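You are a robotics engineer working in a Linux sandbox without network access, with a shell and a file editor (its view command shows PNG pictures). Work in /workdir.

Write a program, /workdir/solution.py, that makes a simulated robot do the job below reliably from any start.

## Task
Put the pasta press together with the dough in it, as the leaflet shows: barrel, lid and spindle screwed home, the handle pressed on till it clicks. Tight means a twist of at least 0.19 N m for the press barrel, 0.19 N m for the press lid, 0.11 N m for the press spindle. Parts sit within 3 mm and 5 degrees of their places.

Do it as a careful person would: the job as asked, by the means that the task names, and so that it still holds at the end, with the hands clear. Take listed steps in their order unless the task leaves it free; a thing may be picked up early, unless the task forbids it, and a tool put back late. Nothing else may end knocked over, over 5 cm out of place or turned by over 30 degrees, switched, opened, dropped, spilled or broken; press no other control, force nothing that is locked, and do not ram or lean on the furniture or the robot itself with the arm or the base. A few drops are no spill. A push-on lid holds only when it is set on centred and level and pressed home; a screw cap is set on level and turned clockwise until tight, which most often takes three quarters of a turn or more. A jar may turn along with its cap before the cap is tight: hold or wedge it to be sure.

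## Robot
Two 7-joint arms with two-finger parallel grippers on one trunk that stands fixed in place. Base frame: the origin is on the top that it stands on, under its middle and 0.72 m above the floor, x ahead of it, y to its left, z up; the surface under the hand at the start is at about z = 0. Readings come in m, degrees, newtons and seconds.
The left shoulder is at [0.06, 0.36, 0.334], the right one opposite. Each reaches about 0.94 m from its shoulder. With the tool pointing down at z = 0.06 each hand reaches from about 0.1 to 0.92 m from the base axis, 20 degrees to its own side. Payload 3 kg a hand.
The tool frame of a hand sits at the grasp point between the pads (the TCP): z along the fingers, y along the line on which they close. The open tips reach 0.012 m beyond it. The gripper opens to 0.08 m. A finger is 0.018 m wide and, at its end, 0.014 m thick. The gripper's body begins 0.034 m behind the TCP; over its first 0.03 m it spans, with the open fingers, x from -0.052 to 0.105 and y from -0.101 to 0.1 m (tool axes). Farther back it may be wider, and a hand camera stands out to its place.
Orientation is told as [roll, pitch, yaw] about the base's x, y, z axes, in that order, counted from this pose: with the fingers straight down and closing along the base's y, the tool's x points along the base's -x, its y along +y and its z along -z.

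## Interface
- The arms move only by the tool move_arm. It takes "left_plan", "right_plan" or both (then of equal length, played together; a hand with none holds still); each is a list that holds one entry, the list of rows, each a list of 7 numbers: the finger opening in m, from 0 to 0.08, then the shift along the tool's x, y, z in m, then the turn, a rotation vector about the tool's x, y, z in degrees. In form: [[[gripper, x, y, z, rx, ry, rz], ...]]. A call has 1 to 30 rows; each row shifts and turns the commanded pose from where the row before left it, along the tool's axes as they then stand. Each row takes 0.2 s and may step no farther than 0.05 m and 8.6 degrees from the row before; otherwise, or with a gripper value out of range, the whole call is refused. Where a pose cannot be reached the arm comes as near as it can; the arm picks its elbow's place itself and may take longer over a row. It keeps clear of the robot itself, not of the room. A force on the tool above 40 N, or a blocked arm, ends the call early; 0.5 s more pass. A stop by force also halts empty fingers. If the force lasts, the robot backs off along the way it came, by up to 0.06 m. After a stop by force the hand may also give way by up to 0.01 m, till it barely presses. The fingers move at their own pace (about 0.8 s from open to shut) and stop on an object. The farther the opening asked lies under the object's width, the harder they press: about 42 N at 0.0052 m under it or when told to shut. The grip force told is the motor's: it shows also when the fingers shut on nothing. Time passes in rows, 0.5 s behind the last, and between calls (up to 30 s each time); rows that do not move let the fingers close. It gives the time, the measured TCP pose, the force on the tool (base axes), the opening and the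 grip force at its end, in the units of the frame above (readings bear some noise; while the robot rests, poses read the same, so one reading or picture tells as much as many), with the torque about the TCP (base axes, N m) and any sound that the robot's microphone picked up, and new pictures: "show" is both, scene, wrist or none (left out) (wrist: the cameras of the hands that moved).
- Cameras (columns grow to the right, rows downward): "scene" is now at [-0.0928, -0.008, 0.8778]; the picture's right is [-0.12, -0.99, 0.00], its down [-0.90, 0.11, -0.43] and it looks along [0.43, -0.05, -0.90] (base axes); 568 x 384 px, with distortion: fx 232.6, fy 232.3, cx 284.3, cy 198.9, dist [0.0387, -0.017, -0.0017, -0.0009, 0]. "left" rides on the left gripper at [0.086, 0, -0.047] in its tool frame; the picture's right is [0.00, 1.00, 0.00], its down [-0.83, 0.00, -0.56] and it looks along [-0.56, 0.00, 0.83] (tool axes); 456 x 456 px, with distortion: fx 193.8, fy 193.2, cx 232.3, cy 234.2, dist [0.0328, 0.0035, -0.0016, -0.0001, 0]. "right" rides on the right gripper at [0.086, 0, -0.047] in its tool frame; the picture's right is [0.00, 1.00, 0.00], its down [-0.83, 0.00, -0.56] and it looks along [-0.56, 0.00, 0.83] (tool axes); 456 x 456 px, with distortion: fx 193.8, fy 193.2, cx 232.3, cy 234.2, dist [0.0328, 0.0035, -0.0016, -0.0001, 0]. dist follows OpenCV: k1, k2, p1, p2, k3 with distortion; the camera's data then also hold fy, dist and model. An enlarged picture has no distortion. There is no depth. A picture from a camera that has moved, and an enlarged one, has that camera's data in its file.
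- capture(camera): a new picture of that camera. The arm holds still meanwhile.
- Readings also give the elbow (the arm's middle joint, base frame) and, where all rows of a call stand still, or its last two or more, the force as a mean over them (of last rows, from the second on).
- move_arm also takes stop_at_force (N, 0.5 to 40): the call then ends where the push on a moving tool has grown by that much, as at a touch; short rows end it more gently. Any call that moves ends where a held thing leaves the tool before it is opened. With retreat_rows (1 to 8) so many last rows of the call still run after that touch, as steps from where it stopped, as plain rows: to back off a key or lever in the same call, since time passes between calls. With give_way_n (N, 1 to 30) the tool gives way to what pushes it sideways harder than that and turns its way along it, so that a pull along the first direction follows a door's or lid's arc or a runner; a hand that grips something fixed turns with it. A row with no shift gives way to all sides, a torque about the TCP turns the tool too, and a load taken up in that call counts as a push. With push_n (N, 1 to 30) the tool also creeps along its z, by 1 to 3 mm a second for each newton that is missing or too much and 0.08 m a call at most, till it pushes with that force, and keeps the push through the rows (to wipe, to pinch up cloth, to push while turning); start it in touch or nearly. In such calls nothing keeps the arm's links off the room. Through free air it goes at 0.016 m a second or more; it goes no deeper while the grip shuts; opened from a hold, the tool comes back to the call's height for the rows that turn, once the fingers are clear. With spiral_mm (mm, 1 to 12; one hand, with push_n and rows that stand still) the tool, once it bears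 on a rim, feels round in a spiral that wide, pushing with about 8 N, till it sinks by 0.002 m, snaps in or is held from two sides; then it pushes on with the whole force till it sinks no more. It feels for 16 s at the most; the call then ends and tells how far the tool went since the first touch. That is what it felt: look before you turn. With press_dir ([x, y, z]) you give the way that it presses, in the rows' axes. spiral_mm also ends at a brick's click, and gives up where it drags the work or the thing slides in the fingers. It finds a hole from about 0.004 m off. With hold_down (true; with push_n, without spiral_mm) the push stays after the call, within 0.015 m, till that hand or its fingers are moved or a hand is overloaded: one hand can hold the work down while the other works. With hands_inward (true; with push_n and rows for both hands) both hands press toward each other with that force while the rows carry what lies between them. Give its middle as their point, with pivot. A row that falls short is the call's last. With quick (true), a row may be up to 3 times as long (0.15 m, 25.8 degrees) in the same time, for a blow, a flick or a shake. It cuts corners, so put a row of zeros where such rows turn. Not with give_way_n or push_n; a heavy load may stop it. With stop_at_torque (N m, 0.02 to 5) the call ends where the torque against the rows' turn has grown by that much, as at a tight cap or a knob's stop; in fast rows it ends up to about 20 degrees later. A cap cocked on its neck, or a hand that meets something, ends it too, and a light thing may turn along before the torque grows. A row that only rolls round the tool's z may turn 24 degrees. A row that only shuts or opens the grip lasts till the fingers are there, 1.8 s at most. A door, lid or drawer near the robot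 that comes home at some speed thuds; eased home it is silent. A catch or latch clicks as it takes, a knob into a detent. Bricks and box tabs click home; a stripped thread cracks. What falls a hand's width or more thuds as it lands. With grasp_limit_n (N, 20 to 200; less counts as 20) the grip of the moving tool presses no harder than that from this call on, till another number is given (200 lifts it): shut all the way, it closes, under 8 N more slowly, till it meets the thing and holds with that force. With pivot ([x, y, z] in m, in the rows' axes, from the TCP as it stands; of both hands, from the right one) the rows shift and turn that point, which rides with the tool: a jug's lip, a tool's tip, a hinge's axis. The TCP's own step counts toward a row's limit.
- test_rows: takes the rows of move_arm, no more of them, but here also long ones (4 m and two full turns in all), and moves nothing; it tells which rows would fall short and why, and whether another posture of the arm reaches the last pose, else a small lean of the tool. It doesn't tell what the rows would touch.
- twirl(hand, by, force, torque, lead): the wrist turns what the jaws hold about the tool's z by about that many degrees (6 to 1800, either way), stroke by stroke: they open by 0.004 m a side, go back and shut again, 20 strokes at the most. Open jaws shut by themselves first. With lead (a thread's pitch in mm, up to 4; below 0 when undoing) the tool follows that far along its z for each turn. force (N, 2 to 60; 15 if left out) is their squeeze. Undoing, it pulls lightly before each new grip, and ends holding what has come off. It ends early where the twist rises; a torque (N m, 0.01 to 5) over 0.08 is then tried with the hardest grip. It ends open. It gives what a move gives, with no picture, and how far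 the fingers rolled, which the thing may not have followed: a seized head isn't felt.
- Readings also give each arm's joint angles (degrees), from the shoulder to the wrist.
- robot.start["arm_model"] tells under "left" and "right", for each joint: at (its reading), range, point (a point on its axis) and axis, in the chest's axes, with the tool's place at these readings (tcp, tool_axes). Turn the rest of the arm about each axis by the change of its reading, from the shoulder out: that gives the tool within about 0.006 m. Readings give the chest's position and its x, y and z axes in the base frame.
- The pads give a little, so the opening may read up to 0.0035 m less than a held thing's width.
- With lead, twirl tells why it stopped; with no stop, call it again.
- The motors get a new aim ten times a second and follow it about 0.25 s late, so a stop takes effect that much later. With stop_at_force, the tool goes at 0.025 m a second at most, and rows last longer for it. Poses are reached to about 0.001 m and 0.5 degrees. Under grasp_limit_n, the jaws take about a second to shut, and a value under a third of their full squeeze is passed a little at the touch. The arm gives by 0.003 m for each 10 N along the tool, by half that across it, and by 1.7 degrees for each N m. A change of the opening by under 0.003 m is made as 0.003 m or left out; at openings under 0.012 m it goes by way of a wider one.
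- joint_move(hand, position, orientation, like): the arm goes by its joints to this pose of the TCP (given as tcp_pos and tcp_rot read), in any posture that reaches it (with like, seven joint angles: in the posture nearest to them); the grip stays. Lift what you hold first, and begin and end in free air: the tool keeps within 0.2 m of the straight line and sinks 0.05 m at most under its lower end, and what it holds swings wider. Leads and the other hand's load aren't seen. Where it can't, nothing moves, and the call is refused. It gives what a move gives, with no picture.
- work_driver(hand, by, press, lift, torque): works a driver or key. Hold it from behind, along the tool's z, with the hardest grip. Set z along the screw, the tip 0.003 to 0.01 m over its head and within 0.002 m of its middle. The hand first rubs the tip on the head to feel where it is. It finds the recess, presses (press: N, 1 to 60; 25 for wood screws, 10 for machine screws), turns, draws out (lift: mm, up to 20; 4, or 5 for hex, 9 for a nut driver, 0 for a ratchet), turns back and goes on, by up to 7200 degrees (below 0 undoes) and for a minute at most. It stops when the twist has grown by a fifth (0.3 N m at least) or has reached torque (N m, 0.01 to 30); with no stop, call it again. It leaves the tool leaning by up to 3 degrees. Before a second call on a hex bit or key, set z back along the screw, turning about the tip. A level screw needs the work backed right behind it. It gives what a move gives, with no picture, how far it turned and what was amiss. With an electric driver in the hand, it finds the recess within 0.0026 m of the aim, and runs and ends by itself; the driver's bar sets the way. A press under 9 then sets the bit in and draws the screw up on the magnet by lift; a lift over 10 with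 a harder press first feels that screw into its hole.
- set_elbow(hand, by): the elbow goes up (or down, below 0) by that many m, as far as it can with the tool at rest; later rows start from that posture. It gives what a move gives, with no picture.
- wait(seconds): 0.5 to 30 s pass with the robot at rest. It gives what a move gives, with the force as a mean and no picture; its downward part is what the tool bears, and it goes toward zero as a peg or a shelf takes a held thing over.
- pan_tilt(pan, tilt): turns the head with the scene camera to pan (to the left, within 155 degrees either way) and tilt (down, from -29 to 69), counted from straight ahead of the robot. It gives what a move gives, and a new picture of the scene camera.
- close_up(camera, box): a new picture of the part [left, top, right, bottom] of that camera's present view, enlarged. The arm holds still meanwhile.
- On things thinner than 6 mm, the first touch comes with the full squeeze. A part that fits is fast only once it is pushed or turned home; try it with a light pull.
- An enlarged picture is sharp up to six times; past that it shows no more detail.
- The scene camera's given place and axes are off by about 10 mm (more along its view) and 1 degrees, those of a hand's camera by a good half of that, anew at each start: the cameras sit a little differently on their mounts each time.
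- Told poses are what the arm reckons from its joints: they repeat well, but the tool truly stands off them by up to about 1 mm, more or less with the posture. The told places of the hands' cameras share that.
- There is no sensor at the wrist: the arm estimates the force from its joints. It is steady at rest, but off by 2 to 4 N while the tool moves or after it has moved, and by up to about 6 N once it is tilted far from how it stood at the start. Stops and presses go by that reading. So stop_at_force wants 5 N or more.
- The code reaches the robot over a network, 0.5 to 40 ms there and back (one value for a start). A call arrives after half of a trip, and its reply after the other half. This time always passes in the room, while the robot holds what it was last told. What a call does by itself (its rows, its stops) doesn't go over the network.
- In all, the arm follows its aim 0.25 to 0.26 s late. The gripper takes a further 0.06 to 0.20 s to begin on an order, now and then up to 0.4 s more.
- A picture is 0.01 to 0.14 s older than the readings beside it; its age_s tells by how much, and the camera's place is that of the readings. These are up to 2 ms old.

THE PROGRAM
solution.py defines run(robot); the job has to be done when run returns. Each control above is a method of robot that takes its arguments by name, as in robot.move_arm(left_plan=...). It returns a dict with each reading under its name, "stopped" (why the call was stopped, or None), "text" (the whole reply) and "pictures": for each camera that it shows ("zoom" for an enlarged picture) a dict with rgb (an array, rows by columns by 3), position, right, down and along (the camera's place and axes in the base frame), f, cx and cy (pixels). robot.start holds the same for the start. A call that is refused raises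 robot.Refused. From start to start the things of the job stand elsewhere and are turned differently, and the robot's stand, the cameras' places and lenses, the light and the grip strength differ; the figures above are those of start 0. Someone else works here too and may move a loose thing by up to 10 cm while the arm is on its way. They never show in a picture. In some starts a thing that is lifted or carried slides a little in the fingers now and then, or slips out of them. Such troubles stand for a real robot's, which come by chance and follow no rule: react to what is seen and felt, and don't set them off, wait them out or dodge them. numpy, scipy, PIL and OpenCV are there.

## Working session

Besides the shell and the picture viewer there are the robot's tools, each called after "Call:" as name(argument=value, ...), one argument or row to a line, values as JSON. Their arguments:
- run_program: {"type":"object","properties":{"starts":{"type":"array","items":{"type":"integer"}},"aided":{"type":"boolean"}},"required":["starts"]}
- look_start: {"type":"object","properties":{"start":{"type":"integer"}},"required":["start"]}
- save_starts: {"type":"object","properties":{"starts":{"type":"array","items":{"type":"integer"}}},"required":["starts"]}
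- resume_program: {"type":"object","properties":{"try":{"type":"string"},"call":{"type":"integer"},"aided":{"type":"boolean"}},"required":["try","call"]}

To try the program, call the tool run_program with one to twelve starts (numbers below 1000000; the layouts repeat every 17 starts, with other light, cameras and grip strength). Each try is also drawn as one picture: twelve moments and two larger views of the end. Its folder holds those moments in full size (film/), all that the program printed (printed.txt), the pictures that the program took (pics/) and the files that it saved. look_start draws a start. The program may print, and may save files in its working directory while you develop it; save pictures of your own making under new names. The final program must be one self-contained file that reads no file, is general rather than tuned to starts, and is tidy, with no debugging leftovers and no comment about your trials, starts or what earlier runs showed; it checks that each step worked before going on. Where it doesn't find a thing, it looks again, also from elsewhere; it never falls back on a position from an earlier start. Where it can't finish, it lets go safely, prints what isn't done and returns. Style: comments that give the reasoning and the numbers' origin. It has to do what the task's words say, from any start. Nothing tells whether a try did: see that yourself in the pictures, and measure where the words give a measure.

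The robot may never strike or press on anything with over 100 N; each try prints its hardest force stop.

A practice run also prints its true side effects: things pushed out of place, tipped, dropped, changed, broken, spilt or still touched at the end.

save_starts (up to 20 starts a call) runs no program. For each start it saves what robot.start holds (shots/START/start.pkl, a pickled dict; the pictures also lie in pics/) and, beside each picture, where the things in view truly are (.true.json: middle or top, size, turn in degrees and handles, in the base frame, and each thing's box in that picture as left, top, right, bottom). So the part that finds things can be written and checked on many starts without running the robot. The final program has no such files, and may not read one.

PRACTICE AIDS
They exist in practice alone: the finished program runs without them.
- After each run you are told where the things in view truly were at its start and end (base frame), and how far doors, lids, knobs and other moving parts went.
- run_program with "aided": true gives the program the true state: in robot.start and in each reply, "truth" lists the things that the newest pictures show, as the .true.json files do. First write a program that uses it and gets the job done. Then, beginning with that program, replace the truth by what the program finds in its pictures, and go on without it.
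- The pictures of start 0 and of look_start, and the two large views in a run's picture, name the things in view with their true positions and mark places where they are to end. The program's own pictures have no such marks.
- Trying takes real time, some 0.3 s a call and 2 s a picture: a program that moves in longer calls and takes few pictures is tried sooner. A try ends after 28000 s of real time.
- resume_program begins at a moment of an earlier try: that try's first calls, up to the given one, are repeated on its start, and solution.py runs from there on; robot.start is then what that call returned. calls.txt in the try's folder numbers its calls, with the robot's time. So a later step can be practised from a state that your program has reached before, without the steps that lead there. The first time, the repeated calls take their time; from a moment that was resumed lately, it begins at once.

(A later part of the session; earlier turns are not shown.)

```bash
            np.maximum.at(heights, tuple(cells[inside].T), points[inside, 2])
        # Ahead of the robot, ground that no picture has shown counts as built up.
        heights.flat[~self.seen & (self.cells[:, 0] > 0.45)] = CEILING
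        heights = ndimage.grey_closing(heights, 3)
        tops, feet = heights.ravel(), ndimage.minimum_filter(heights, 3).ravel()
        self.rough = np.vstack([np.c_[self.cells, tops - down][tops - down > np.maximum(feet - MM, 0)]
                                for down in np.arange(0, CEILING, 8 * MM)])

    def spots(self, part, count=5):
        """Bare places for setting the part down: near the stand, apart from each other."""
        spots = grid(np.arange(0.15, 0.56, 0.02), np.arange(-0.7, 0.71, 0.02), [0])
        room = cKDTree(self.points(part)[:, :2]).query(spots[:, :2])[0] - part.shape.bounds[1, 0]
        for shoulder in SHOULDER.values():
            room[np.linalg.norm(spots[:, :2] - shoulder[:2], axis=1) < 0.2] = 0
        merit = 4 * np.minimum(room, 0.06) - np.linalg.norm(spots - self.loose[STAND][:3, 3], axis=1)
        found = []
        for i in np.argsort(-merit):
            if room[i] > 0.022 and len(found) < count and all(np.linalg.norm(spots[i] - s) > 0.09 for s in found):
                found.append(spots[i])
        return [pose(spot) for spot in found]
E
cat > src/82_moving.py <<'E'
# --------------------------------------------------------- moving the two arms

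# The idle arm waits folded, with its hand high and out to its own side.
PARKED = np.array([-50.0, -35, 0, 130, 0, 75, -45])


class Move(NamedTuple):
    merit: float
    choice: int  # which of the strokes offered
    stroke: np.ndarray
    joints: np.ndarray


class Mover:
    """Plans for one arm at a time, with the other one parked."""

    def __init__(self, link, scene):
        self.scene = scene
        self.arms = [Arm(link, side) for side in SHOULDER]
        self.floor = CEILING  # until the table has been surveyed, the arms keep above all that may be on it
        # After a failure, chance is added to the merits so that something else is tried.
        self.restless, self.chance = 0.0, np.random.default_rng(0)

    def partner(self, arm):
        return self.arms[arm is self.arms[0]]

    def space(self, arm, but=(), beside=PARKED, load=None):
        return Space(arm.side, self.scene.points(*but), beside, load, self.floor)

    def moves(self, space, strokes, opening, costs=0.0, **options):
        """The strokes that the arm can make, the best first."""
        strokes = np.array(strokes)
        if not len(strokes):
            return []
        arm = self.arms[space.side == "right"]
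        merits, joints = space.rate(strokes, opening, arm.joints, **options)
        merits = merits - costs - self.restless * self.chance.random(len(strokes))
        merits[lowest_finger(strokes.reshape(-1, 4, 4), opening).reshape(len(strokes), -1).min(1) < MM / 2] = -np.inf
        return [Move(merits[i], i, strokes[i], joints[i]) for i in np.argsort(-merits) if np.isfinite(merits[i])]

    def reach(self, arm, joints):
        """Take the arm to a posture by a way that is clear; False where there is none."""
        load = None
        if arm.held:
            points = apply(inverse(arm.held.hold.grasp), arm.held.part.shape.cloud(0.012))
            load = np.c_[points, np.full(len(points), 0.006)]
        space = self.space(arm, beside=self.partner(arm).joints, load=load)
        way = space.path(arm.joints, joints, arm.opening)
        return bool(way) and arm.swing(way)

    def park(self, arm):
        if gap(arm.tool, tool_poses(arm.side, PARKED)[0])[0] > 0.02 and not self.reach(arm, PARKED):
            raise Trouble(f"the {arm.side} arm has no way to its side")

    def begin(self, arm, moves, alone=True):
        """Bring the hand to the start of the first of the moves to which there is a way."""
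        if alone:
            self.park(self.partner(arm))
        for move in moves[:4]:
            if self.reach(arm, move.joints):
                arm.settle(move.stroke[0], 1.5 * MM)
                return move
        raise Trouble(f"the {arm.side} arm finds no way")
E
cat > src/84_looking.py <<'E'
# -------------------------------------------------------------------- looking

# From 0.48 m up a hand camera sees 0.65 m of the table's depth past its fingers. The first four
# vantages cover what the arms reach; the others see behind things and farther out.
VANTAGE_HEIGHT = 0.48
VANTAGES = [(0.32, 0.2), (0.32, -0.2), (0.32, 0.6), (0.32, -0.6)]
MORE_VANTAGES = [(0.5, 0.0), (0.2, 0.0), (0.5, 0.4), (0.5, -0.4), (0.2, 0.75), (0.2, -0.75)]
STEREO = 0.055 * np.array([X, Y, -X, -Y, 0 * X])
# Worths: a thing in plain view has 0.55 to 0.8, a chance likeness under 0.45, mostly far under.
SURE, LIKELY, FAINT = 0.55, 0.36, 0.25
ON_AXIS = freedom_of([(X, 3 * MM), (Y, 3 * MM), (Z, 0.7 * MM)], [(Z, 8)])


def corners(part, at):
    return apply(at, part.cloud[::5])


class Looker:
    def __init__(self, mover):
        self.mover, self.scene = mover, mover.scene
        self.eyes = {arm: Eye(arm) for arm in mover.arms}
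        self.misled = []  # (part, spot) where a close look did not find what was expected

    def survey(self, wanted, near=None):
        """Look down on the table until the wanted things are found: from all usual vantages, or,
        given a spot, from the nearest first."""
        vantages = VANTAGES + MORE_VANTAGES
        if near is not None:
            vantages.sort(key=lambda v: np.hypot(*(v - near[:2])) + 0.25 * (v in MORE_VANTAGES))
        worths = {}
        for part in wanted:
            self.scene.loose.pop(part, None)
        for count, vantage in enumerate(vantages, 1):
            self.look_down(vantage, worths)
            enough = SURE if count < len(VANTAGES) else LIKELY + 0.05
            if (near is not None or count >= len(VANTAGES)) and all(worths.get(p, 0) > enough for p in wanted):
                break
        missing = [part.name for part in wanted if part not in self.scene.loose]
        if missing:
            raise Trouble("nowhere to be seen: " + ", ".join(missing))

    def look_down(self, vantage, worths):
        mover, scene = self.mover, self.scene
        arm = mover.arms[vantage[1] < 0]
        eye = self.eyes[arm]
        yaws = np.array([0, 20, -20, 180, 45, -45, 90, -90])
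        # Leaning the hand back by 20 degrees puts the clear part of the picture straight down.
        tools = pose([*vantage, VANTAGE_HEIGHT], turn(Z, yaws) @ TOOL_DOWN @ turn(Y, 20)) @ pose(-eye.mount[:3, 3])
        moves = mover.moves(mover.space(arm), [pose(STEREO) @ tool for tool in tools], WIDE,
                            0.5 * np.abs(np.sin(np.radians(yaws))))
        if not moves:
            return
        stroke, views = mover.begin(arm, moves).stroke, []
        if arm.asked < WIDE:
            arm.jaws(WIDE)
        for tool in stroke:
            arm.settle(tool, 5 * MM)
            views.append(eye.snap())
        if eye.cast is None:
            eye.cast = colour_cast(views[-1])
            for view in views:
                view.cast = eye.cast
        for part in (STAND, HOLDER, *SEATS):
            if part not in scene.fitted:
                self.pick_out(eye, views, part, vantage, worths)
        robot = np.vstack([robot_balls(a.side, a.joints) for a in mover.arms] + [TRUNK_BALLS])
        scene.add_relief(vantage, views, robot)

    def pick_out(self, eye, views, part, vantage, worths):
        """Try a part's likely places in enlarged pictures, and note the best."""
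        scene = self.scene
        if worths.get(part, 0) > 0.7 or part is STAND and scene.fitted:
            return
        others = scene.shapes(part)
        fits = search(views, part, vantage, 0.36, others)
        if STAND in scene.loose and part in SEATS and np.hypot(*(scene.loose[STAND][:2, 3] - vantage)) < 0.4:
            for floor in {0.1, *(h + p.shape.bounds[1, 2] for p, h in scene.fitted.items() if p in (BARREL, LID))}:
                fits += search(views, part, scene.loose[STAND][:2, 3], 0.07 if floor == 0.1 else 0.02, others, floor)
        tried = []
        for value, at in sorted(fits, key=lambda f: -f[0]):
            spot = apply(at, part.shape.middle)
            if value < FAINT or len(tried) == 6 or worths.get(part, 0) > value + 0.25:
                break
            if any(np.linalg.norm(spot - s) < 0.025 for s in tried) or scene.crowded(part, at, scene.things(part)):
                continue
            tried.append(spot)
            value, at = self.study(eye, part, at, views)
            value -= 0.12 * sum(p is part and np.linalg.norm(spot - s) < 0.015 for p, s in self.misled)
            if value > max(worths.get(part, 0), SURE if part in scene.loose else LIKELY):
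                worths[part], scene.loose[part] = value, at

    def study(self, eye, part, at, wide=()):
        """A close-up of a loose thing that is known roughly; every way of resting is tried anew."""
        view, others = eye.close_up(corners(part, at), 0.02), self.scene.shapes(part)
        floor = max(apply(at, part.cloud)[:, 2].min() - 0.005, 0)
        value, at = matched([view], part, [at], 0.012, others)
        fit = max([(value + 0.01, at)] + search([view], part, apply(at, part.shape.middle), 0.015, others, floor),
                  key=lambda f: f[0])
        return grounded([*wide, view], part, fit, others)

    def locate(self, arm, part, again=False):
        """Where a loose thing is, seen from near by; if it has gone, it is forgotten."""
        eye, at, others = self.eyes[arm], self.scene.loose[part], self.scene.shapes(part)
        if again:
            view = eye.close_up(corners(part, at), 0.008)
            value, at = grounded([view], part, matched([view], part, [at], 0.004, others), others)
        else:
            value, at = self.study(eye, part, at)
        if value < LIKELY:
            spot = apply(self.scene.loose.pop(part), part.shape.middle)
            self.misled.append((part, spot))
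            raise Lost(part, spot, f"the {part.name} is not where it was")
        self.scene.loose[part] = at
        return at

    def in_hand(self, arm, view=None):
        """Measure how the part sits in the fingers. Between the pads it can only slide and swivel."""
        part, hold = arm.held
        tool = arm.tool
        at, (x, y, z) = tool @ inverse(hold.grasp), tool[:3, :3].T
        view = view or self.eyes[arm].close_up(corners(part, at), 0.012)
        freedom = freedom_of([(x, 2 * MM), (z, 2 * MM), (y, 0.3 * MM)], [(y, 3), (x, 0.7), (z, 0.7)])
        value, found = matched([view], part, [at], 0.003, self.scene.shapes(), freedom)
        if value < SURE:
            swivels = [tool @ pose(rotation=turn(Y, a)) @ inverse(hold.grasp) for a in range(-60, 61, 6)]
            wider = matched([view], part, swivels, 0.012, self.scene.shapes(), freedom, 4)
            value, found = max((value, found), (wider[0] - 0.05, wider[1]), key=lambda f: f[0])
        if value < FAINT:
            raise Trouble(f"cannot make out the {part.name} in the hand")
        arm.held = Held(part, hold._replace(grasp=inverse(found) @ tool))

    def aim(self, arm, seat, base):
        """The base's pose as this arm's camera sees it; that takes out the arm's own error, too."""
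        scene, guide = self.scene, seat.guide
        owner = {SOCKET: STAND, SQUARE: SPINDLE}.get(guide, guide)
        lift = pose(scene.fitted.get(owner, 0) * Z)
        at = pose(base[:3, 3] * [1, 1, 0], base[:3, :3]) @ lift
        others = scene.shapes(owner) + [(arm.held.part.shape, arm.tool @ inverse(arm.held.hold.grasp))]
        view = self.eyes[arm].close_up(corners(guide, at), 0.01)
        starts = [at @ pose(rotation=turn(Z, a)) for a in (range(0, 90, 6) if guide is SQUARE else [0])]
        value, at = matched([view], guide, starts, 0.005, others, ON_AXIS, 4)
        if value < FAINT:
            lost = HOLDER if guide is HOLDER else STAND
            raise Lost(lost, base[:3, 3], f"the {guide.name} is not where it was")
        return at @ inverse(lift)

    def in_press(self, part):
        """Look at the part on the press's axis. Gives the hand that looked and the part's pose,
        or None for the pose where it does not sit there straight."""
        mover, scene, seat = self.mover, self.scene, SEATS[part]
        top = max(seat.rest + part.shape.bounds[1, 2], seat.mouth)
        # The dough lies deep in the barrel, so the camera has to be nearly over it.
        lean = 22 if part is DOUGH else 0
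        tools = [scene.on_axis(top) @ pose(rotation=turn(Z, yaw) @ TOOL_DOWN @ turn(Y, lean)) @ pose(-0.07 * Z)
                 for yaw in range(0, 360, 30)]
        arm = min(mover.arms, key=lambda a: np.linalg.norm(a.tool[:3, 3] - tools[0][:3, 3]))
        tool = min(tools, key=lambda tool: gap(tool, arm.tool)[1])
        if gap(tool, arm.tool)[0] > 0.04 or angle_between(tool[:3, 2], arm.tool[:3, 2]) > 10:
            options = [(a, mover.moves(mover.space(a), [[tool] for tool in tools], WIDE)) for a in mover.arms]
            arm, moves = max(options, key=lambda o: o[1][0].merit + 0.7 * (o[0] is arm) if o[1] else -np.inf)
            mover.begin(arm, moves)
        starts = [scene.on_axis(height) for height in {seat.rest, seat.home}]
        view = self.eyes[arm].close_up(corners(part, starts[0]), 0.012)
        if part is HANDLE:
            starts = [starts[0] @ pose(rotation=turn(Z, a)) for a in range(0, 180, 5)]
        freedom = freedom_of([(X, 2 * MM), (Y, 2 * MM), (Z, 3 * MM)], [(X, 2), (Y, 2), (Z, 5)])
        value, at = matched([view], part, starts, 0.004, scene.shapes(part), freedom)
        astray = np.hypot(*(at[:2, 3] - scene.loose[STAND][:2, 3]))
        sits = (value > FAINT and astray < 4 * MM and angle_between(at[:3, 2], Z) < 5
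                and seat.home - 3 * MM < at[2, 3] < seat.rest + 3 * MM)
        return arm, (at if sits else None)
E
python3 - <<'E'
p='/workdir/dev/src/60_arm.py';s=open(p).read()
s=s.replace('''class Link:''','''class Lost(Trouble):
    """A thing has to be looked for again, first near a spot."""

    def __init__(self, part, spot, why):
        super().__init__(why)
        self.part, self.spot = part, spot


class Link:''');open(p,'w').write(s)
p='/workdir/dev/src/76_holds.py';s=open(p).read()
s=s.replace('''def across(''','''class Held(NamedTuple):
    part: Part
    hold: Hold


def across(''',1);open(p,'w').write(s)
E
cat > src/86_routes.py <<'E'
# ------------------------------------------ choosing how a part gets to the press

STAND_OFF, HOVER, LIFT = 0.07, 0.025, 0.04  # before a grasp, over a seat, after a grasp
DETOUR = 2.0  # the merit that setting a part down on the way costs


class Route(NamedTuple):
    """The next thing that an arm does with a part, with the merit of all that has to follow."""
    merit: float = -np.inf
    arm: Optional[Arm] = None
    hold: Optional[Hold] = None
    moves: tuple = ()
    seat: Optional[Seat] = None
    base: Optional[np.ndarray] = None


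def best(routes):
    return max(routes, key=lambda route: route.merit, default=Route())


class Router:
    """Weighs the ways of one part, for the table as it now is. Where no hold does for both
    taking it and fitting it, it is stood upright on the way and taken again."""

    def __init__(self, mover, part):
        self.mover, self.scene, self.part = mover, mover.scene, part
        self.spaces = {arm: mover.space(arm, (part,)) for arm in mover.arms}
        self.fittings = {}

    def take(self, arm, hold, at):
        tools = [frame @ hold.grasp for frame in alike(self.part, at)]
        strokes = [[backed(t, STAND_OFF), backed(t, STAND_OFF / 3), t, shifted(t, LIFT * Z)]
                   for t in tools if t[2, 2] < -0.15]
        moves = self.mover.moves(self.spaces[arm], strokes, min(hold.width + CLEARANCE, WIDE), hold.cost)
        return Route(moves[0].merit, arm, hold, moves) if moves else Route()

    def put(self, arm, hold, seat, base):
        height = release_height(seat, hold)
        if height is None or hold.grasp[2, 2] > -0.15:
            return Route()
        opening = min(hold.width + CLEARANCE, WIDE)
        tools = [base @ pose(rotation=turn(Z, yaw)) @ hold.grasp for yaw in range(0, 360, 15)]
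        strokes = [[shifted(t, (seat.mouth + HOVER) * Z), shifted(t, height * Z), backed(shifted(t, height * Z), 0.04)]
                   for t in tools]
        # The fingers come within 2 mm of a bore's rim by design, so the guide is no obstacle.
        owner = {SOCKET: None, SQUARE: SPINDLE}.get(seat.guide, seat.guide)
        space = self.mover.space(arm, (self.part, owner)) if owner and seat.inside else self.spaces[arm]
        moves = self.mover.moves(space, strokes, opening, spin=(-50, 50) if seat.lead or self.part is HANDLE else (0, 0),
                                 least=-MM if seat.guide is SOCKET else MM)
        return Route(moves[0].merit, arm, hold, moves, seat, base) if moves else Route()

    def fit(self, arm, hold):
        key = arm, hold.grasp.tobytes()
        if key not in self.fittings:
            self.fittings[key] = (self.put(arm, hold, SEATS[self.part], self.scene.loose[STAND])
                                  if serves(self.part, hold) else Route())
        return self.fittings[key]

    def fetch(self, at, onward):
        """The best grasp of the part at a pose, given the merit of going on from each hold."""
        found = Route()
        for hold, arm in itertools.product(sorted(HOLDS[self.part], key=lambda h: h.cost), self.mover.arms):
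            if -hold.cost - 0.5 < found.merit:  # two good moves cost 0.5; this hold cannot win any more
                break
            if onward == self.fit and not serves(self.part, hold):
                continue
            route = self.take(arm, hold, at)
            if route.merit - 0.25 > found.merit:
                found = best([found, route._replace(merit=route.merit + onward(arm, hold).merit)])
        return found

    @functools.cached_property
    def stations(self):
        """Where the part can stand and then go straight to the press: (merit, seat, base)."""
        if self.part is SPINDLE:
            places = [(IN_HOLDER, self.scene.loose[HOLDER])] if HOLDER in self.scene.loose else []
        else:
            places = [(ON_SPOT, spot) for spot in self.scene.spots(self.part)]
        return [(self.fetch(shifted(base, seat.rest * Z), self.fit).merit, seat, base) for seat, base in places]

    def set_down(self, arm, hold):
        found = Route()
        for merit, seat, base in sorted(self.stations, key=lambda s: -s[0]):
            if merit - DETOUR - 0.25 > found.merit:
                route = self.put(arm, hold, seat, base)
                found = best([found, route._replace(merit=route.merit + merit - DETOUR)])
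        return found

    def first(self):
        """How to take the part from where it lies."""
        at = self.scene.loose[self.part]
        route = self.fetch(at, self.fit)
        if route.merit < -DETOUR - 1:
            route = best([route, self.fetch(at, self.set_down)])
        return route

    def next(self, arm, fresh):
        """Where to go with the part in hand; it has to be taken anew unless its hold is fresh."""
        route = self.fit(arm, arm.held.hold) if fresh else Route()
        if route.merit < -DETOUR - 1:
            route = best([route, self.set_down(arm, arm.held.hold)])
        return route
E
cat > src/88_handling.py <<'E'
# ------------------------------------------------------------- handling a part

TOUCH = 6  # N; the force reading is off by up to 4 N in motion
GRIP = 60  # N
WIDTH_GIVE = 3.5 * MM  # the pads give, so the opening reads up to this much under the width


class Handler:
    def __init__(self, looker):
        self.looker, self.mover, self.scene = looker, looker.mover, looker.scene

    def holding(self, arm):
        part, hold = arm.held
        return hold.width - WIDTH_GIVE - 2 * MM < arm.opening < hold.width + 2.5 * MM

    def feel(self, arm, goal, pace=2 * MM, force=TOUCH):
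        """A slow straight move that ends at a touch. Noise can end it, too: only a stop that
        comes again at the same place is a touch. True if the goal was reached."""
        for _ in range(6):
            before = arm.tool
            stopped = arm.slide(goal, pace, stop_at_force=force)
            if arm.held and (arm.dropped or not self.holding(arm)):
                raise Trouble(f"the {arm.held.part.name} has slipped")
            if not stopped:
                return True
            if gap(before, arm.tool)[0] < MM:
                break
        return False

    def take(self, part, route):
        """Go to the part, look again from near by and from nearer, grip it and lift it."""
        arm, hold, scene = route.arm, route.hold, self.scene
        arm.jaws(hold.width + CLEARANCE)
        planned = self.mover.begin(arm, route.moves).stroke[2]

        def grasp_at(at):
            tools = [frame @ hold.grasp for frame in alike(part, at)]
            return min(tools, key=lambda tool: gap(tool, planned)[1])

        tool = grasp_at(self.looker.locate(arm, part))
        if gap(tool, planned)[0] > 0.006 or gap(tool, planned)[1] > 8:
            return  # the way in was not checked for this place, so it is planned anew
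        arm.settle(backed(tool, 0.03), MM)
        tool = grasp_at(self.looker.locate(arm, part, again=True))
        tool = shifted(tool, max(MM - lowest_finger(tool, arm.asked), 0) * Z)
        if not self.feel(arm, tool, 4 * MM, 10):
            arm.slide(backed(arm.tool, 0.04))
            raise Trouble(f"the fingers met something on the way to the {part.name}")
        arm.settle(tool)
        self.grip(arm, part, hold._replace(grasp=inverse(scene.loose[part]) @ arm.tool), tool)

    def grip(self, arm, part, hold, tool):
        arm.jaws(hold.width - DOUGH_SQUEEZE if part is DOUGH else 0, grasp_limit_n=GRIP)
        arm.play(np.zeros((2, 6)))
        arm.held = Held(part, hold)
        if not self.holding(arm):
            arm.held = None
            arm.jaws(hold.width + CLEARANCE)
            arm.slide(backed(arm.tool, 0.04))
            raise Trouble(f"the fingers missed the {part.name}")
        lies = self.scene.loose.pop(part)
        # Out of the holder, the spindle has to rise by the depth of the hole first.
        rise = LIFT + (IN_HOLDER.mouth if part is SPINDLE and lies[2, 2] > 0.9 else 0)
        arm.settle(shifted(tool, rise * Z), 3 * MM, 0.012)
        self.looker.in_hand(arm)

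    def put(self, route):
        """Carry the part over its seat, line it up by sight and lower it by touch."""
        arm, seat, looker = route.arm, route.seat, self.looker
        part, base = arm.held.part, route.base
        move = self.mover.begin(arm, route.moves)
        frame = base @ pose(rotation=turn(Z, 15 * move.choice))
        if part is HANDLE:  # its arm hides the square below, so the look is taken from the side
            arm.settle(arm.tool @ pose(0.035 * Y), 2 * MM)

        def tool_at(height):
            return pose(base[:3, 3] + height * Z, frame[:3, :3]) @ arm.held.hold.grasp

        for clear in (HOVER / 2, 4 * MM, 4 * MM, 4 * MM):
            looker.in_hand(arm)
            if seat.guide and (part is not HANDLE or clear == HOVER / 2):
                base = looker.aim(arm, seat, base)
            if part is HANDLE:
                frame = min((base @ pose(rotation=turn(Z, a)) for a in (0, 90, 180, 270)), key=lambda f: gap(f, frame)[1])
            goal = tool_at(seat.mouth + clear)
            if gap(goal, arm.tool)[0] < 0.7 * MM and gap(goal, arm.tool)[1] < 1:
                break
            arm.settle(goal, 0.3 * MM, 0.008)
        height = release_height(seat, arm.held.hold)
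        if height is None or seat is SEATS[part] and not serves(part, arm.held.hold):
            raise Trouble(f"the {part.name} has slid in the fingers")
        self.lower(arm, tool_at(height), feels_end=not seat.inside)
        if seat is SEATS[part]:
            self.scene.loose[STAND] = pose(base[:3, 3] * [1, 1, 0], route.base[:3, :3])
            self.scene.fitted[part] = seat.rest
        else:
            self.scene.loose[part] = pose(base[:3, 3] * [1, 1, 0] + seat.rest * Z, frame[:3, :3])
        if not (seat is SEATS[part] and part in (SPINDLE, HANDLE)):
            self.let_go(arm)

    def lower(self, arm, goal, feels_end):
        """Down to the goal. A part that lands on a rim instead is helped to find the opening."""
        def short():
            return arm.tool[2, 3] - goal[2, 3] > 2.2 * MM

        self.feel(arm, shifted(goal, -3 * MM * feels_end * Z))
        if short() and arm.held.part is not DOUGH:
            arm.play(np.zeros((3, 6)), push_n=8, spiral_mm=3, press_dir=(-arm.tool[2, :3]).tolist())
            self.feel(arm, shifted(arm.tool, (goal[2, 3] - arm.tool[2, 3]) * Z))
        if short():
            raise Trouble(f"the {arm.held.part.name} does not go in")

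    def let_go(self, arm):
        arm.jaws(arm.held.hold.width + CLEARANCE)
        arm.held = None
        arm.settle(backed(arm.tool, 0.05), 3 * MM, 0.012)

    def screw(self, part):
        """Turn a part that rests on its thread clockwise until it is tight."""
        seat, hold = SEATS[part], HOLDS[part][0]
        arm = next((arm for arm in self.mover.arms if arm.held), None)
        if arm is None:
            arm = self.straddle(part, hold)
        arm.held = None  # it is the thread that holds it from now on
        for _ in range(8):
            reply = arm.link.call("twirl", hand=arm.side, by=1800, force=25, lead=seat.lead, torque=2.2 * seat.twist)
            if reply["stopped"]:
                break
        arm.asked = min(arm.opening, WIDE)
        twist = self.tighten(arm, 2.2 * seat.twist)
        arm.held = Held(part, hold)
        self.let_go(arm)
        return twist

    def straddle(self, part, hold):
        """Bring an open hand round the part in the press, on its axis."""
        mover, scene = self.mover, self.scene
        tools = [frame @ hold.grasp for frame in alike(part, scene.on_axis(scene.fitted[part]), 30)]
        strokes = [[backed(tool, 0.05), tool] for tool in tools]
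        options = [(arm, mover.moves(mover.space(arm, (part,)), strokes, WIDE, spin=(-70, 70))) for arm in mover.arms]
        near = min(mover.arms, key=lambda arm: gap(arm.tool, tools[0])[0])
        arm, moves = max(options, key=lambda o: o[1][0].merit + 0.7 * (o[0] is near) if o[1] else -np.inf)
        arm.jaws(hold.width + CLEARANCE)
        tool = mover.begin(arm, moves).stroke[1]
        at = self.looker.in_press(part)[1]
        if at is None:
            raise Lost(part, tool[:3, 3], f"the {part.name} does not sit straight")
        tool = pose(at[:3, 3] + hold.grasp[:3, 3], tool[:3, :3])
        if not self.feel(arm, tool, 5 * MM, 10):
            raise Trouble(f"the fingers met something on the way to the {part.name}")
        arm.settle(tool)
        return arm

    def tighten(self, arm, torque):
        """A last slow turn with the hardest grip. Gives the twist that the wrist read."""
        arm.jaws(0, grasp_limit_n=200)
        arm.play(np.zeros((3, 6)))
        twist, slack = 0.0, arm.torque[2]
        for _ in range(6):
            arm.play(np.tile([0, 0, 0, 0, 0, 2.0], (10, 1)), stop_at_torque=max(torque - twist, 0.05))
            twist = arm.torque[2] - slack
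            if twist > 0.75 * torque:
                break
        return twist

    def press(self, arm):
        """Press the handle on until it clicks: that takes 5 to 25 N."""
        for force in (10, 16, 22, 28, 34):
            arm.slide(shifted(arm.tool, -0.014 * Z), MM, stop_at_force=force)
            if "snap" in arm.heard() or "click" in arm.heard():
                self.let_go(arm)
                return True
        self.let_go(arm)
        return False
E
cat > src/90_job.py <<'E'
# -------------------------------------------------------------------- the job

class Job:
    ROUNDS = 30  # moves and mishaps that one part may take

    def __init__(self, robot):
        self.scene = Scene()
        self.mover = Mover(Link(robot), self.scene)
        self.looker = Looker(self.mover)
        self.handler = Handler(self.looker)
        self.lost = {}  # thing: the spot near which to look for it first
        self.done = []

    @property
    def carrier(self):
        return next((arm for arm in self.mover.arms if arm.held), None)

    def prepare(self):
        for arm in self.mover.arms:
            arm.settle(shifted(arm.tool, max(CEILING + 0.07 - arm.tool[2, 3], 0) * Z), 5 * MM)
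            if not self.looker.eyes[arm].calibrate():
                raise Trouble("camera")
        self.looker.survey([STAND, HOLDER, *SEATS])
        self.mover.floor = 0.0

    def assemble(self, part):
        self.mover.restless, self.tries = 0.0, 0
        for _ in range(self.ROUNDS):
            try:
                if self.advance(part):
                    return True
            except Trouble as trouble:
                print(f"{part.name}: {trouble}")
                self.recover(trouble)
        return False

    def advance(self, part):
        """Do the next thing that the part needs, as things now stand. True once it is home."""
        scene, looker, handler, arm = self.scene, self.looker, self.handler, self.carrier
        if part in scene.fitted:
            return self.finish(part)
        if arm:
            route = Router(self.mover, part).next(arm, self.tries < 3 and not self.lost)
            if not route.moves:
                raise Trouble("there is no place to put it")
            self.tries += 1
            handler.put(route)
        elif self.lost:
            thing, spot = next(iter(self.lost.items()))
            if thing is part and np.hypot(*(spot - scene.loose[STAND][:3, 3])[:2]) < 0.06 and looker.in_press(part)[1] is not None:
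                scene.fitted[part] = SEATS[part].rest
            else:
                looker.survey([thing], spot)
            del self.lost[thing]
        else:
            route = Router(self.mover, part).first()
            if not route.moves:
                raise Lost(part, scene.loose[part][:3, 3], "no hand can take it")
            self.tries = 0
            handler.take(part, route)
        return False

    def finish(self, part):
        seat = SEATS[part]
        firm = True
        if seat.lead:
            twist = self.handler.screw(part)
            firm = twist > 1.3 * seat.twist
            print(f"{part.name}: tightened with {twist:.2f} N m")
        elif part is HANDLE:
            firm = self.handler.press(self.carrier)
        at = self.looker.in_press(part)[1]
        if at is None:
            raise Lost(part, self.scene.on_axis(0)[:3, 3], "it does not sit in its place")
        if not firm or at[2, 3] > seat.home + 2.5 * MM:
            self.scene.fitted[part] = at[2, 3]
            raise Trouble("it is not home yet")
        self.scene.fitted[part] = seat.home
        return True

    def recover(self, trouble):
        """Find out what the hands still hold, and get them clear."""
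        self.mover.restless += 0.15
        if isinstance(trouble, Lost):
            self.lost[trouble.part] = trouble.spot
            self.scene.fitted.pop(trouble.part, None)
        for arm in self.mover.arms:
            if arm.held:
                arm.play(np.zeros((4, 6)))
                if arm.dropped or not self.handler.holding(arm):
                    self.lost[arm.held.part] = arm.tool[:3, 3]
                    self.scene.fitted.pop(arm.held.part, None)
                    arm.held = None
                arm.slide(shifted(arm.tool, LIFT * Z), 0.012)
            arm.dropped = False


def run(robot):
    job = Job(robot)
    job.prepare()
    for part in SEATS:
        if not job.assemble(part):
            print("not done:", part.name)
            break
    for arm in job.mover.arms:
        job.mover.park(arm)
E
python3 - <<'E'
p='/workdir/dev/src/60_arm.py';s=open(p).read()
s=s.replace('''        self.held = None

    def heard(self):''','''        self.held = None
        self.dropped = False

    def call(self, control, **arguments):
        """Tells why the call was stopped, if it was."""
        stopped = self.link.call(control, **arguments)["stopped"]
        self.dropped |= bool(self.held) and "left the tool" in (stopped or "")
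        return stopped

    def heard(self):''')
s=s.replace('''            reply = self.link.call("move_arm", **{self.side + "_plan": [rows[i:i + 30]]}, **options)
            if reply["stopped"]:
                return reply["stopped"]
''','''            stopped = self.call("move_arm", **{self.side + "_plan": [rows[i:i + 30]]}, **options)
            if stopped:
                return stopped
''')
s=s.replace('''stopped = self.link.call("joint_move", hand=self.side, position=tool[:3, 3].tolist(),
                                         orientation=angles.tolist(), like=end.tolist())["stopped"]''','''stopped = self.call("joint_move", hand=self.side, position=tool[:3, 3].tolist(),
                                    orientation=angles.tolist(), like=end.tolist())''')
open(p,'w').write(s)
E
cat > dbg.py <<'E'


# ---- development logging
import pickle,time,os
_D=dict(truth={},n=0,link=None,t0=time.process_time())
_N={'pasta press stand':STAND,'bronze pasta die':DIE,'pasta dough':DOUGH,'press piston':PISTON,'press barrel':BARREL,'press lid':LID,'press spindle':SPINDLE,'press handle':HANDLE,'spindle holder':HOLDER}
np.set_printoptions(precision=4,suppress=True,linewidth=220)
def _say(*a): print(f"[{_D['link'].reading['t']:.0f} c{time.process_time()-_D['t0']:.0f}]",*a,flush=True)
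def _call(self,control,**k):
    _D['link']=self
    try: r=_call0(self,control,**k)
    except self.robot.Refused as e: _say('REFUSED',control,str(e)[:150]);raise
    for t in r.get('truth') or []:
        if t['name'] in _N: _D['truth'][_N[t['name']]]=t
    if 'left_tcp_pos' in r:
        extra=' | '.join(l for l in r['text'].split('\n') if l and not l.startswith(('left_','right_','chest','head pan','t:','truth')))
        if r['stopped'] or 'heard' in extra or control=='twirl' or 'spiral_mm' in k:
            s=k.get('hand') or ('left' if 'left_plan' in k else 'right')
            _say('   ',control,{a:b for a,b in k.items() if 'plan' not in a and a not in('like','position','orientation')},'z',r[s+'_tcp_pos'][2],'F',r[s+'_ft_force'],'Tz',r[s+'_wrist_torque'][2],'w',r[s+'_gripper_width'],extra[:260])
    return r
_call0=Link.call;Link.call=_call
def _err(part,at):
    t=_D['truth'].get({SOCKET:STAND,SQUARE:SPINDLE}.get(part,part))
    if t is None: return ''
    m=apply(at,{SOCKET:STAND,SQUARE:SPINDLE}.get(part,part).shape.middle)
    return f"err {((m-t['centre'])*1000).round(1)} true tilt {t['tilt']} yaw {t['yaw']}"
_last=[]
def _matched(views,part,poses,radius,others=(),freedom=LOOSE,keep=2):
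    r=_matched0(views,part,poses,radius,others,freedom,keep);_last.append((views[-1],part,r,others,poses,freedom));del _last[:-40];return r
_matched0=matched;matched=_matched
def _pic(tag):
    v0=_last[-1][0];view,part,(w,at),others,poses,freedom=max([l for l in _last if l[0] is v0][-2:] if tag in('locate',) else [l for l in _last if l[0] is v0],key=lambda l:l[2][0])
    _D['n']+=1;name=f"d{_D['n']:03d}_{tag}_{part.name.split()[-1]}"
    im=view.rgb.copy();p,px,n,wt=edges_in(view,part.shape,at,5*view.pixel_size(apply(at,part.shape.middle)),others)
    for u,k in zip(px,wt): cv2.circle(im,(int(round(u[0])),int(round(u[1]))),1,(255,0,0) if k==1 else (0,255,255),-1)
    cv2.imwrite(name+'.jpg',im[...,::-1])
    nm={id(p.shape):p.name for p in [*_N.values(),SOCKET,SQUARE]}
    pickle.dump(dict(rgb=view.rgb,f=view.f,centre=view.centre,camera=view.camera,cast=view.cast,tool=view.own[0][1],opening=2*view.own[0][0].solids[1].frame[1,3],part=part.name,at=at,poses=poses,freedom=freedom,others=[(nm[id(s)],a) for s,a in others],truth={k.name:v for k,v in _D['truth'].items()}),open(name+'.pkl','wb'))
    _say(' ',name,f'w {w:.2f} at {at[:3,3]} tilt {angle_between(at[:3,2],Z):.1f} yaw {np.degrees(np.arctan2(at[1,0],at[0,0])):.1f}',_err(part,at))
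def _wrap(cls,name,after=None,before=None):
    f=getattr(cls,name)
    def g(self,*a,**k):
        if before: before(self,*a,**k)
        r=None
        try:
            r=f(self,*a,**k);return r
        finally:
            if after:
                try: after(self,r,*a,**k)
                except Exception as e: print('dbg',name,repr(e))
    setattr(cls,name,g)
def _hold(h): g=h.grasp;return f"hold p{(g[:3,3]*1000).round(1)} tilt {angle_between(g[:3,2],-Z)*np.sign(g[2,0]):.1f} w{h.width*1000:.0f}"
for _n in ('locate','aim','in_press'): _wrap(Looker,_n,(lambda n:lambda s,r,*a,**k:_pic(n))(_n))
_wrap(Looker,'in_hand',lambda s,r,arm,*a:(_pic('hand'),_say('     ',_hold(arm.held.hold),'open',arm.opening,'grip',arm.read('gripper_force'))))
_wrap(Looker,'look_down',lambda s,r,v,w:(_say('vantage',v,{p.name:round(x,2) for p,x in w.items()}),_D.update(w=w)))
_wrap(Looker,'survey',lambda s,r,wanted,*a:[_say('   ',p.name,apply(at,p.shape.middle),f'tilt {angle_between(at[:3,2],Z):.0f}',_err(p,at)) for p,at in s.scene.loose.items() if p in wanted])
def _route(tag):
    def g(s,r,*a):
        _say(tag,s.part.name,f'merit {r.merit:.2f}',*((r.arm.side,_hold(r.hold),'q',r.moves[0].joints.round(),'seat',r.seat and r.seat.mouth,r.base[:2,3] if r.seat else '') if r.moves else ()))
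        if not r.moves: pickle.dump(dict(loose={p.name:a for p,a in s.scene.loose.items()},fitted={p.name:a for p,a in s.scene.fitted.items()},rough=s.scene.rough),open('scene_fail.pkl','wb'))
    return g
_wrap(Router,'first',_route('FIRST'));_wrap(Router,'next',_route('NEXT'))
_wrap(Handler,'lower',lambda s,r,arm,goal,**k:_say('  lowered',((arm.tool-goal)[:3,3]*1000).round(1),'F',arm.force))
_wrap(Job,'prepare',lambda s,r:pickle.dump(dict(loose={p.name:a for p,a in s.scene.loose.items()},rough=s.scene.rough,joints=[a.joints for a in s.mover.arms]),open('scene.pkl','wb')))
E
cat > build.sh <<'E'
#!/bin/bash
cd /workdir/dev; cat src/*.py "$@" > ../solution.py; python3 -m pyflakes ../solution.py 2>/dev/null; python3 -c "import runpy;runpy.run_path('../solution.py')"
E
chmod +x build.sh; ./build.sh dbg.py; ./py - <<'E'
from lib import *
for s in SHOULDER: print(tool_poses(s,PARKED)[0])
for part,hs in HOLDS.items():
    for h in hs:
        P=apply(inverse(h.grasp),part.shape.cloud(0.002));palm=ball_gaps(PALM_BALLS[None,:,:3],PALM_BALLS[:,3],P,np.zeros(len(P)))[0]
        n=hand_shape(h.width+.0025).holds(P).sum()
        if palm<0.004 or n or h.grasp[2,2]<0: print(part.name,(h.grasp[:3,3]*1000).round(),round(angle_between(h.grasp[:3,2],-Z)*np.sign(h.grasp[2,0])),'palm',round(palm*1000,1),n,'low',round(lowest_finger(h.grasp,h.width)*1000,1),serves(part,h)) if h.grasp[2,0]<=1e-9 or palm<0.004 or n else 0
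E
```

```text
[[-0.9893 -0.0941  0.1116  0.3163]
 [-0.0789  0.988   0.133   0.6654]
 [-0.1228  0.1228 -0.9848  0.5003]
 [ 0.      0.      0.      1.    ]]
[[-0.9893  0.0941  0.1116  0.3163]
 [ 0.0789  0.988  -0.133  -0.6654]
 [-0.1228 -0.1228 -0.9848  0.5003]
 [ 0.      0.      0.      1.    ]]
die [ 0.  0. 18.] 0 palm 35.2 0 low 5.5 True
die [-2.  0. 16.] -25 palm 26.9 0 low 2.8 False
die [-4.  0. 15.] -45 palm 23.4 0 low 2.6 False
barrel [ 0.  0. 82.] 0 palm 20.5 0 low 70.0 True
barrel [-1.  0. 81.] -35 palm 9.4 0 low 67.8 True
barrel [-1.  0. 79.] -45 palm 7.8 0 low 66.8 True
barrel [-2.  0. 77.] -55 palm 7.0 0 low 64.4 True
barrel [-4.  0. 73.] -65 palm 7.2 0 low 60.9 True
barrel [-4.  0. 63.] -78 palm 9.1 0 low 51.9 True
barrel [-3.  0. 45.] -90 palm 13.0 0 low 34.0 False
dough [ 0.  0. 46.] 0 palm 29.6 0 low 34.0 True
dough [-1.  0. 45.] -25 palm 22.6 0 low 31.9 True
dough [-2.  0. 40.] -45 palm 17.2 0 low 27.5 True
dough [-3.  0. 38.] -60 palm 16.5 0 low 26.4 True
piston [ 0.  0. 26.] 0 palm 33.5 0 low 14.0 True
piston [ 0.  0. 14.] 0 palm 22.0 0 low 2.5 False
piston [-3.  0. 15.] -25 palm 22.9 0 low 2.6 False
piston [-6.  0. 15.] -45 palm 24.6 0 low 2.0 False
lid [ 0.  0. 16.] 0 palm 15.3 0 low 4.0 True
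lid [-2.  0. 16.] -25 palm 13.2 0 low 2.8 True
lid [-4.  0. 15.] -45 palm 14.7 0 low 2.6 True
lid [ 0.  0. 32.] 0 palm 31.3 0 low 20.0 True
spindle [ 0.  0. 78.] 0 palm 18.3 0 low 66.0 True
spindle [-3.  0. 79.] -40 palm 22.1 0 low 66.6 False
spindle [-4.  0. 78.] -52 palm 23.7 0 low 65.8 False
spindle [-4.  0. 77.] -65 palm 24.1 0 low 65.4 False
spindle [-4.  0. 76.] -78 palm 24.0 0 low 65.4 False
spindle [-6.  0. 35.] -90 palm 26.0 0 low 24.0 False
handle [ 0.  0. 14.] 0 palm 29.0 0 low 2.0 True
handle [-2.  0. 14.] -20 palm 20.2 0 low 1.0 True
handle [ 0. -4. 10.] 0 palm 27.4 0 low -28.9 False
handle [-2. -4. 10.] -90 palm 20.2 0 low -28.9 False
handle [ 2. -4. 10.] 90 palm 13.7 0 low -28.9 False
handle [55.  0. 14.] 0 palm 29.3 0 low 2.0 False
handle [55. -4. 10.] 0 palm 29.3 0 low -28.2 False
handle [58. -4. 10.] 90 palm 24.1 0 low -28.2 False
handle [-55.   0.  14.] 0 palm 29.0 0 low 2.0 False
handle [-58.   0.  13.] -35 palm 24.1 0 low 0.4 False
handle [-55.  -4.  10.] 0 palm 27.5 0 low -28.2 False
handle [-58.  -4.  10.] -90 palm 24.1 0 low -28.2 False
```

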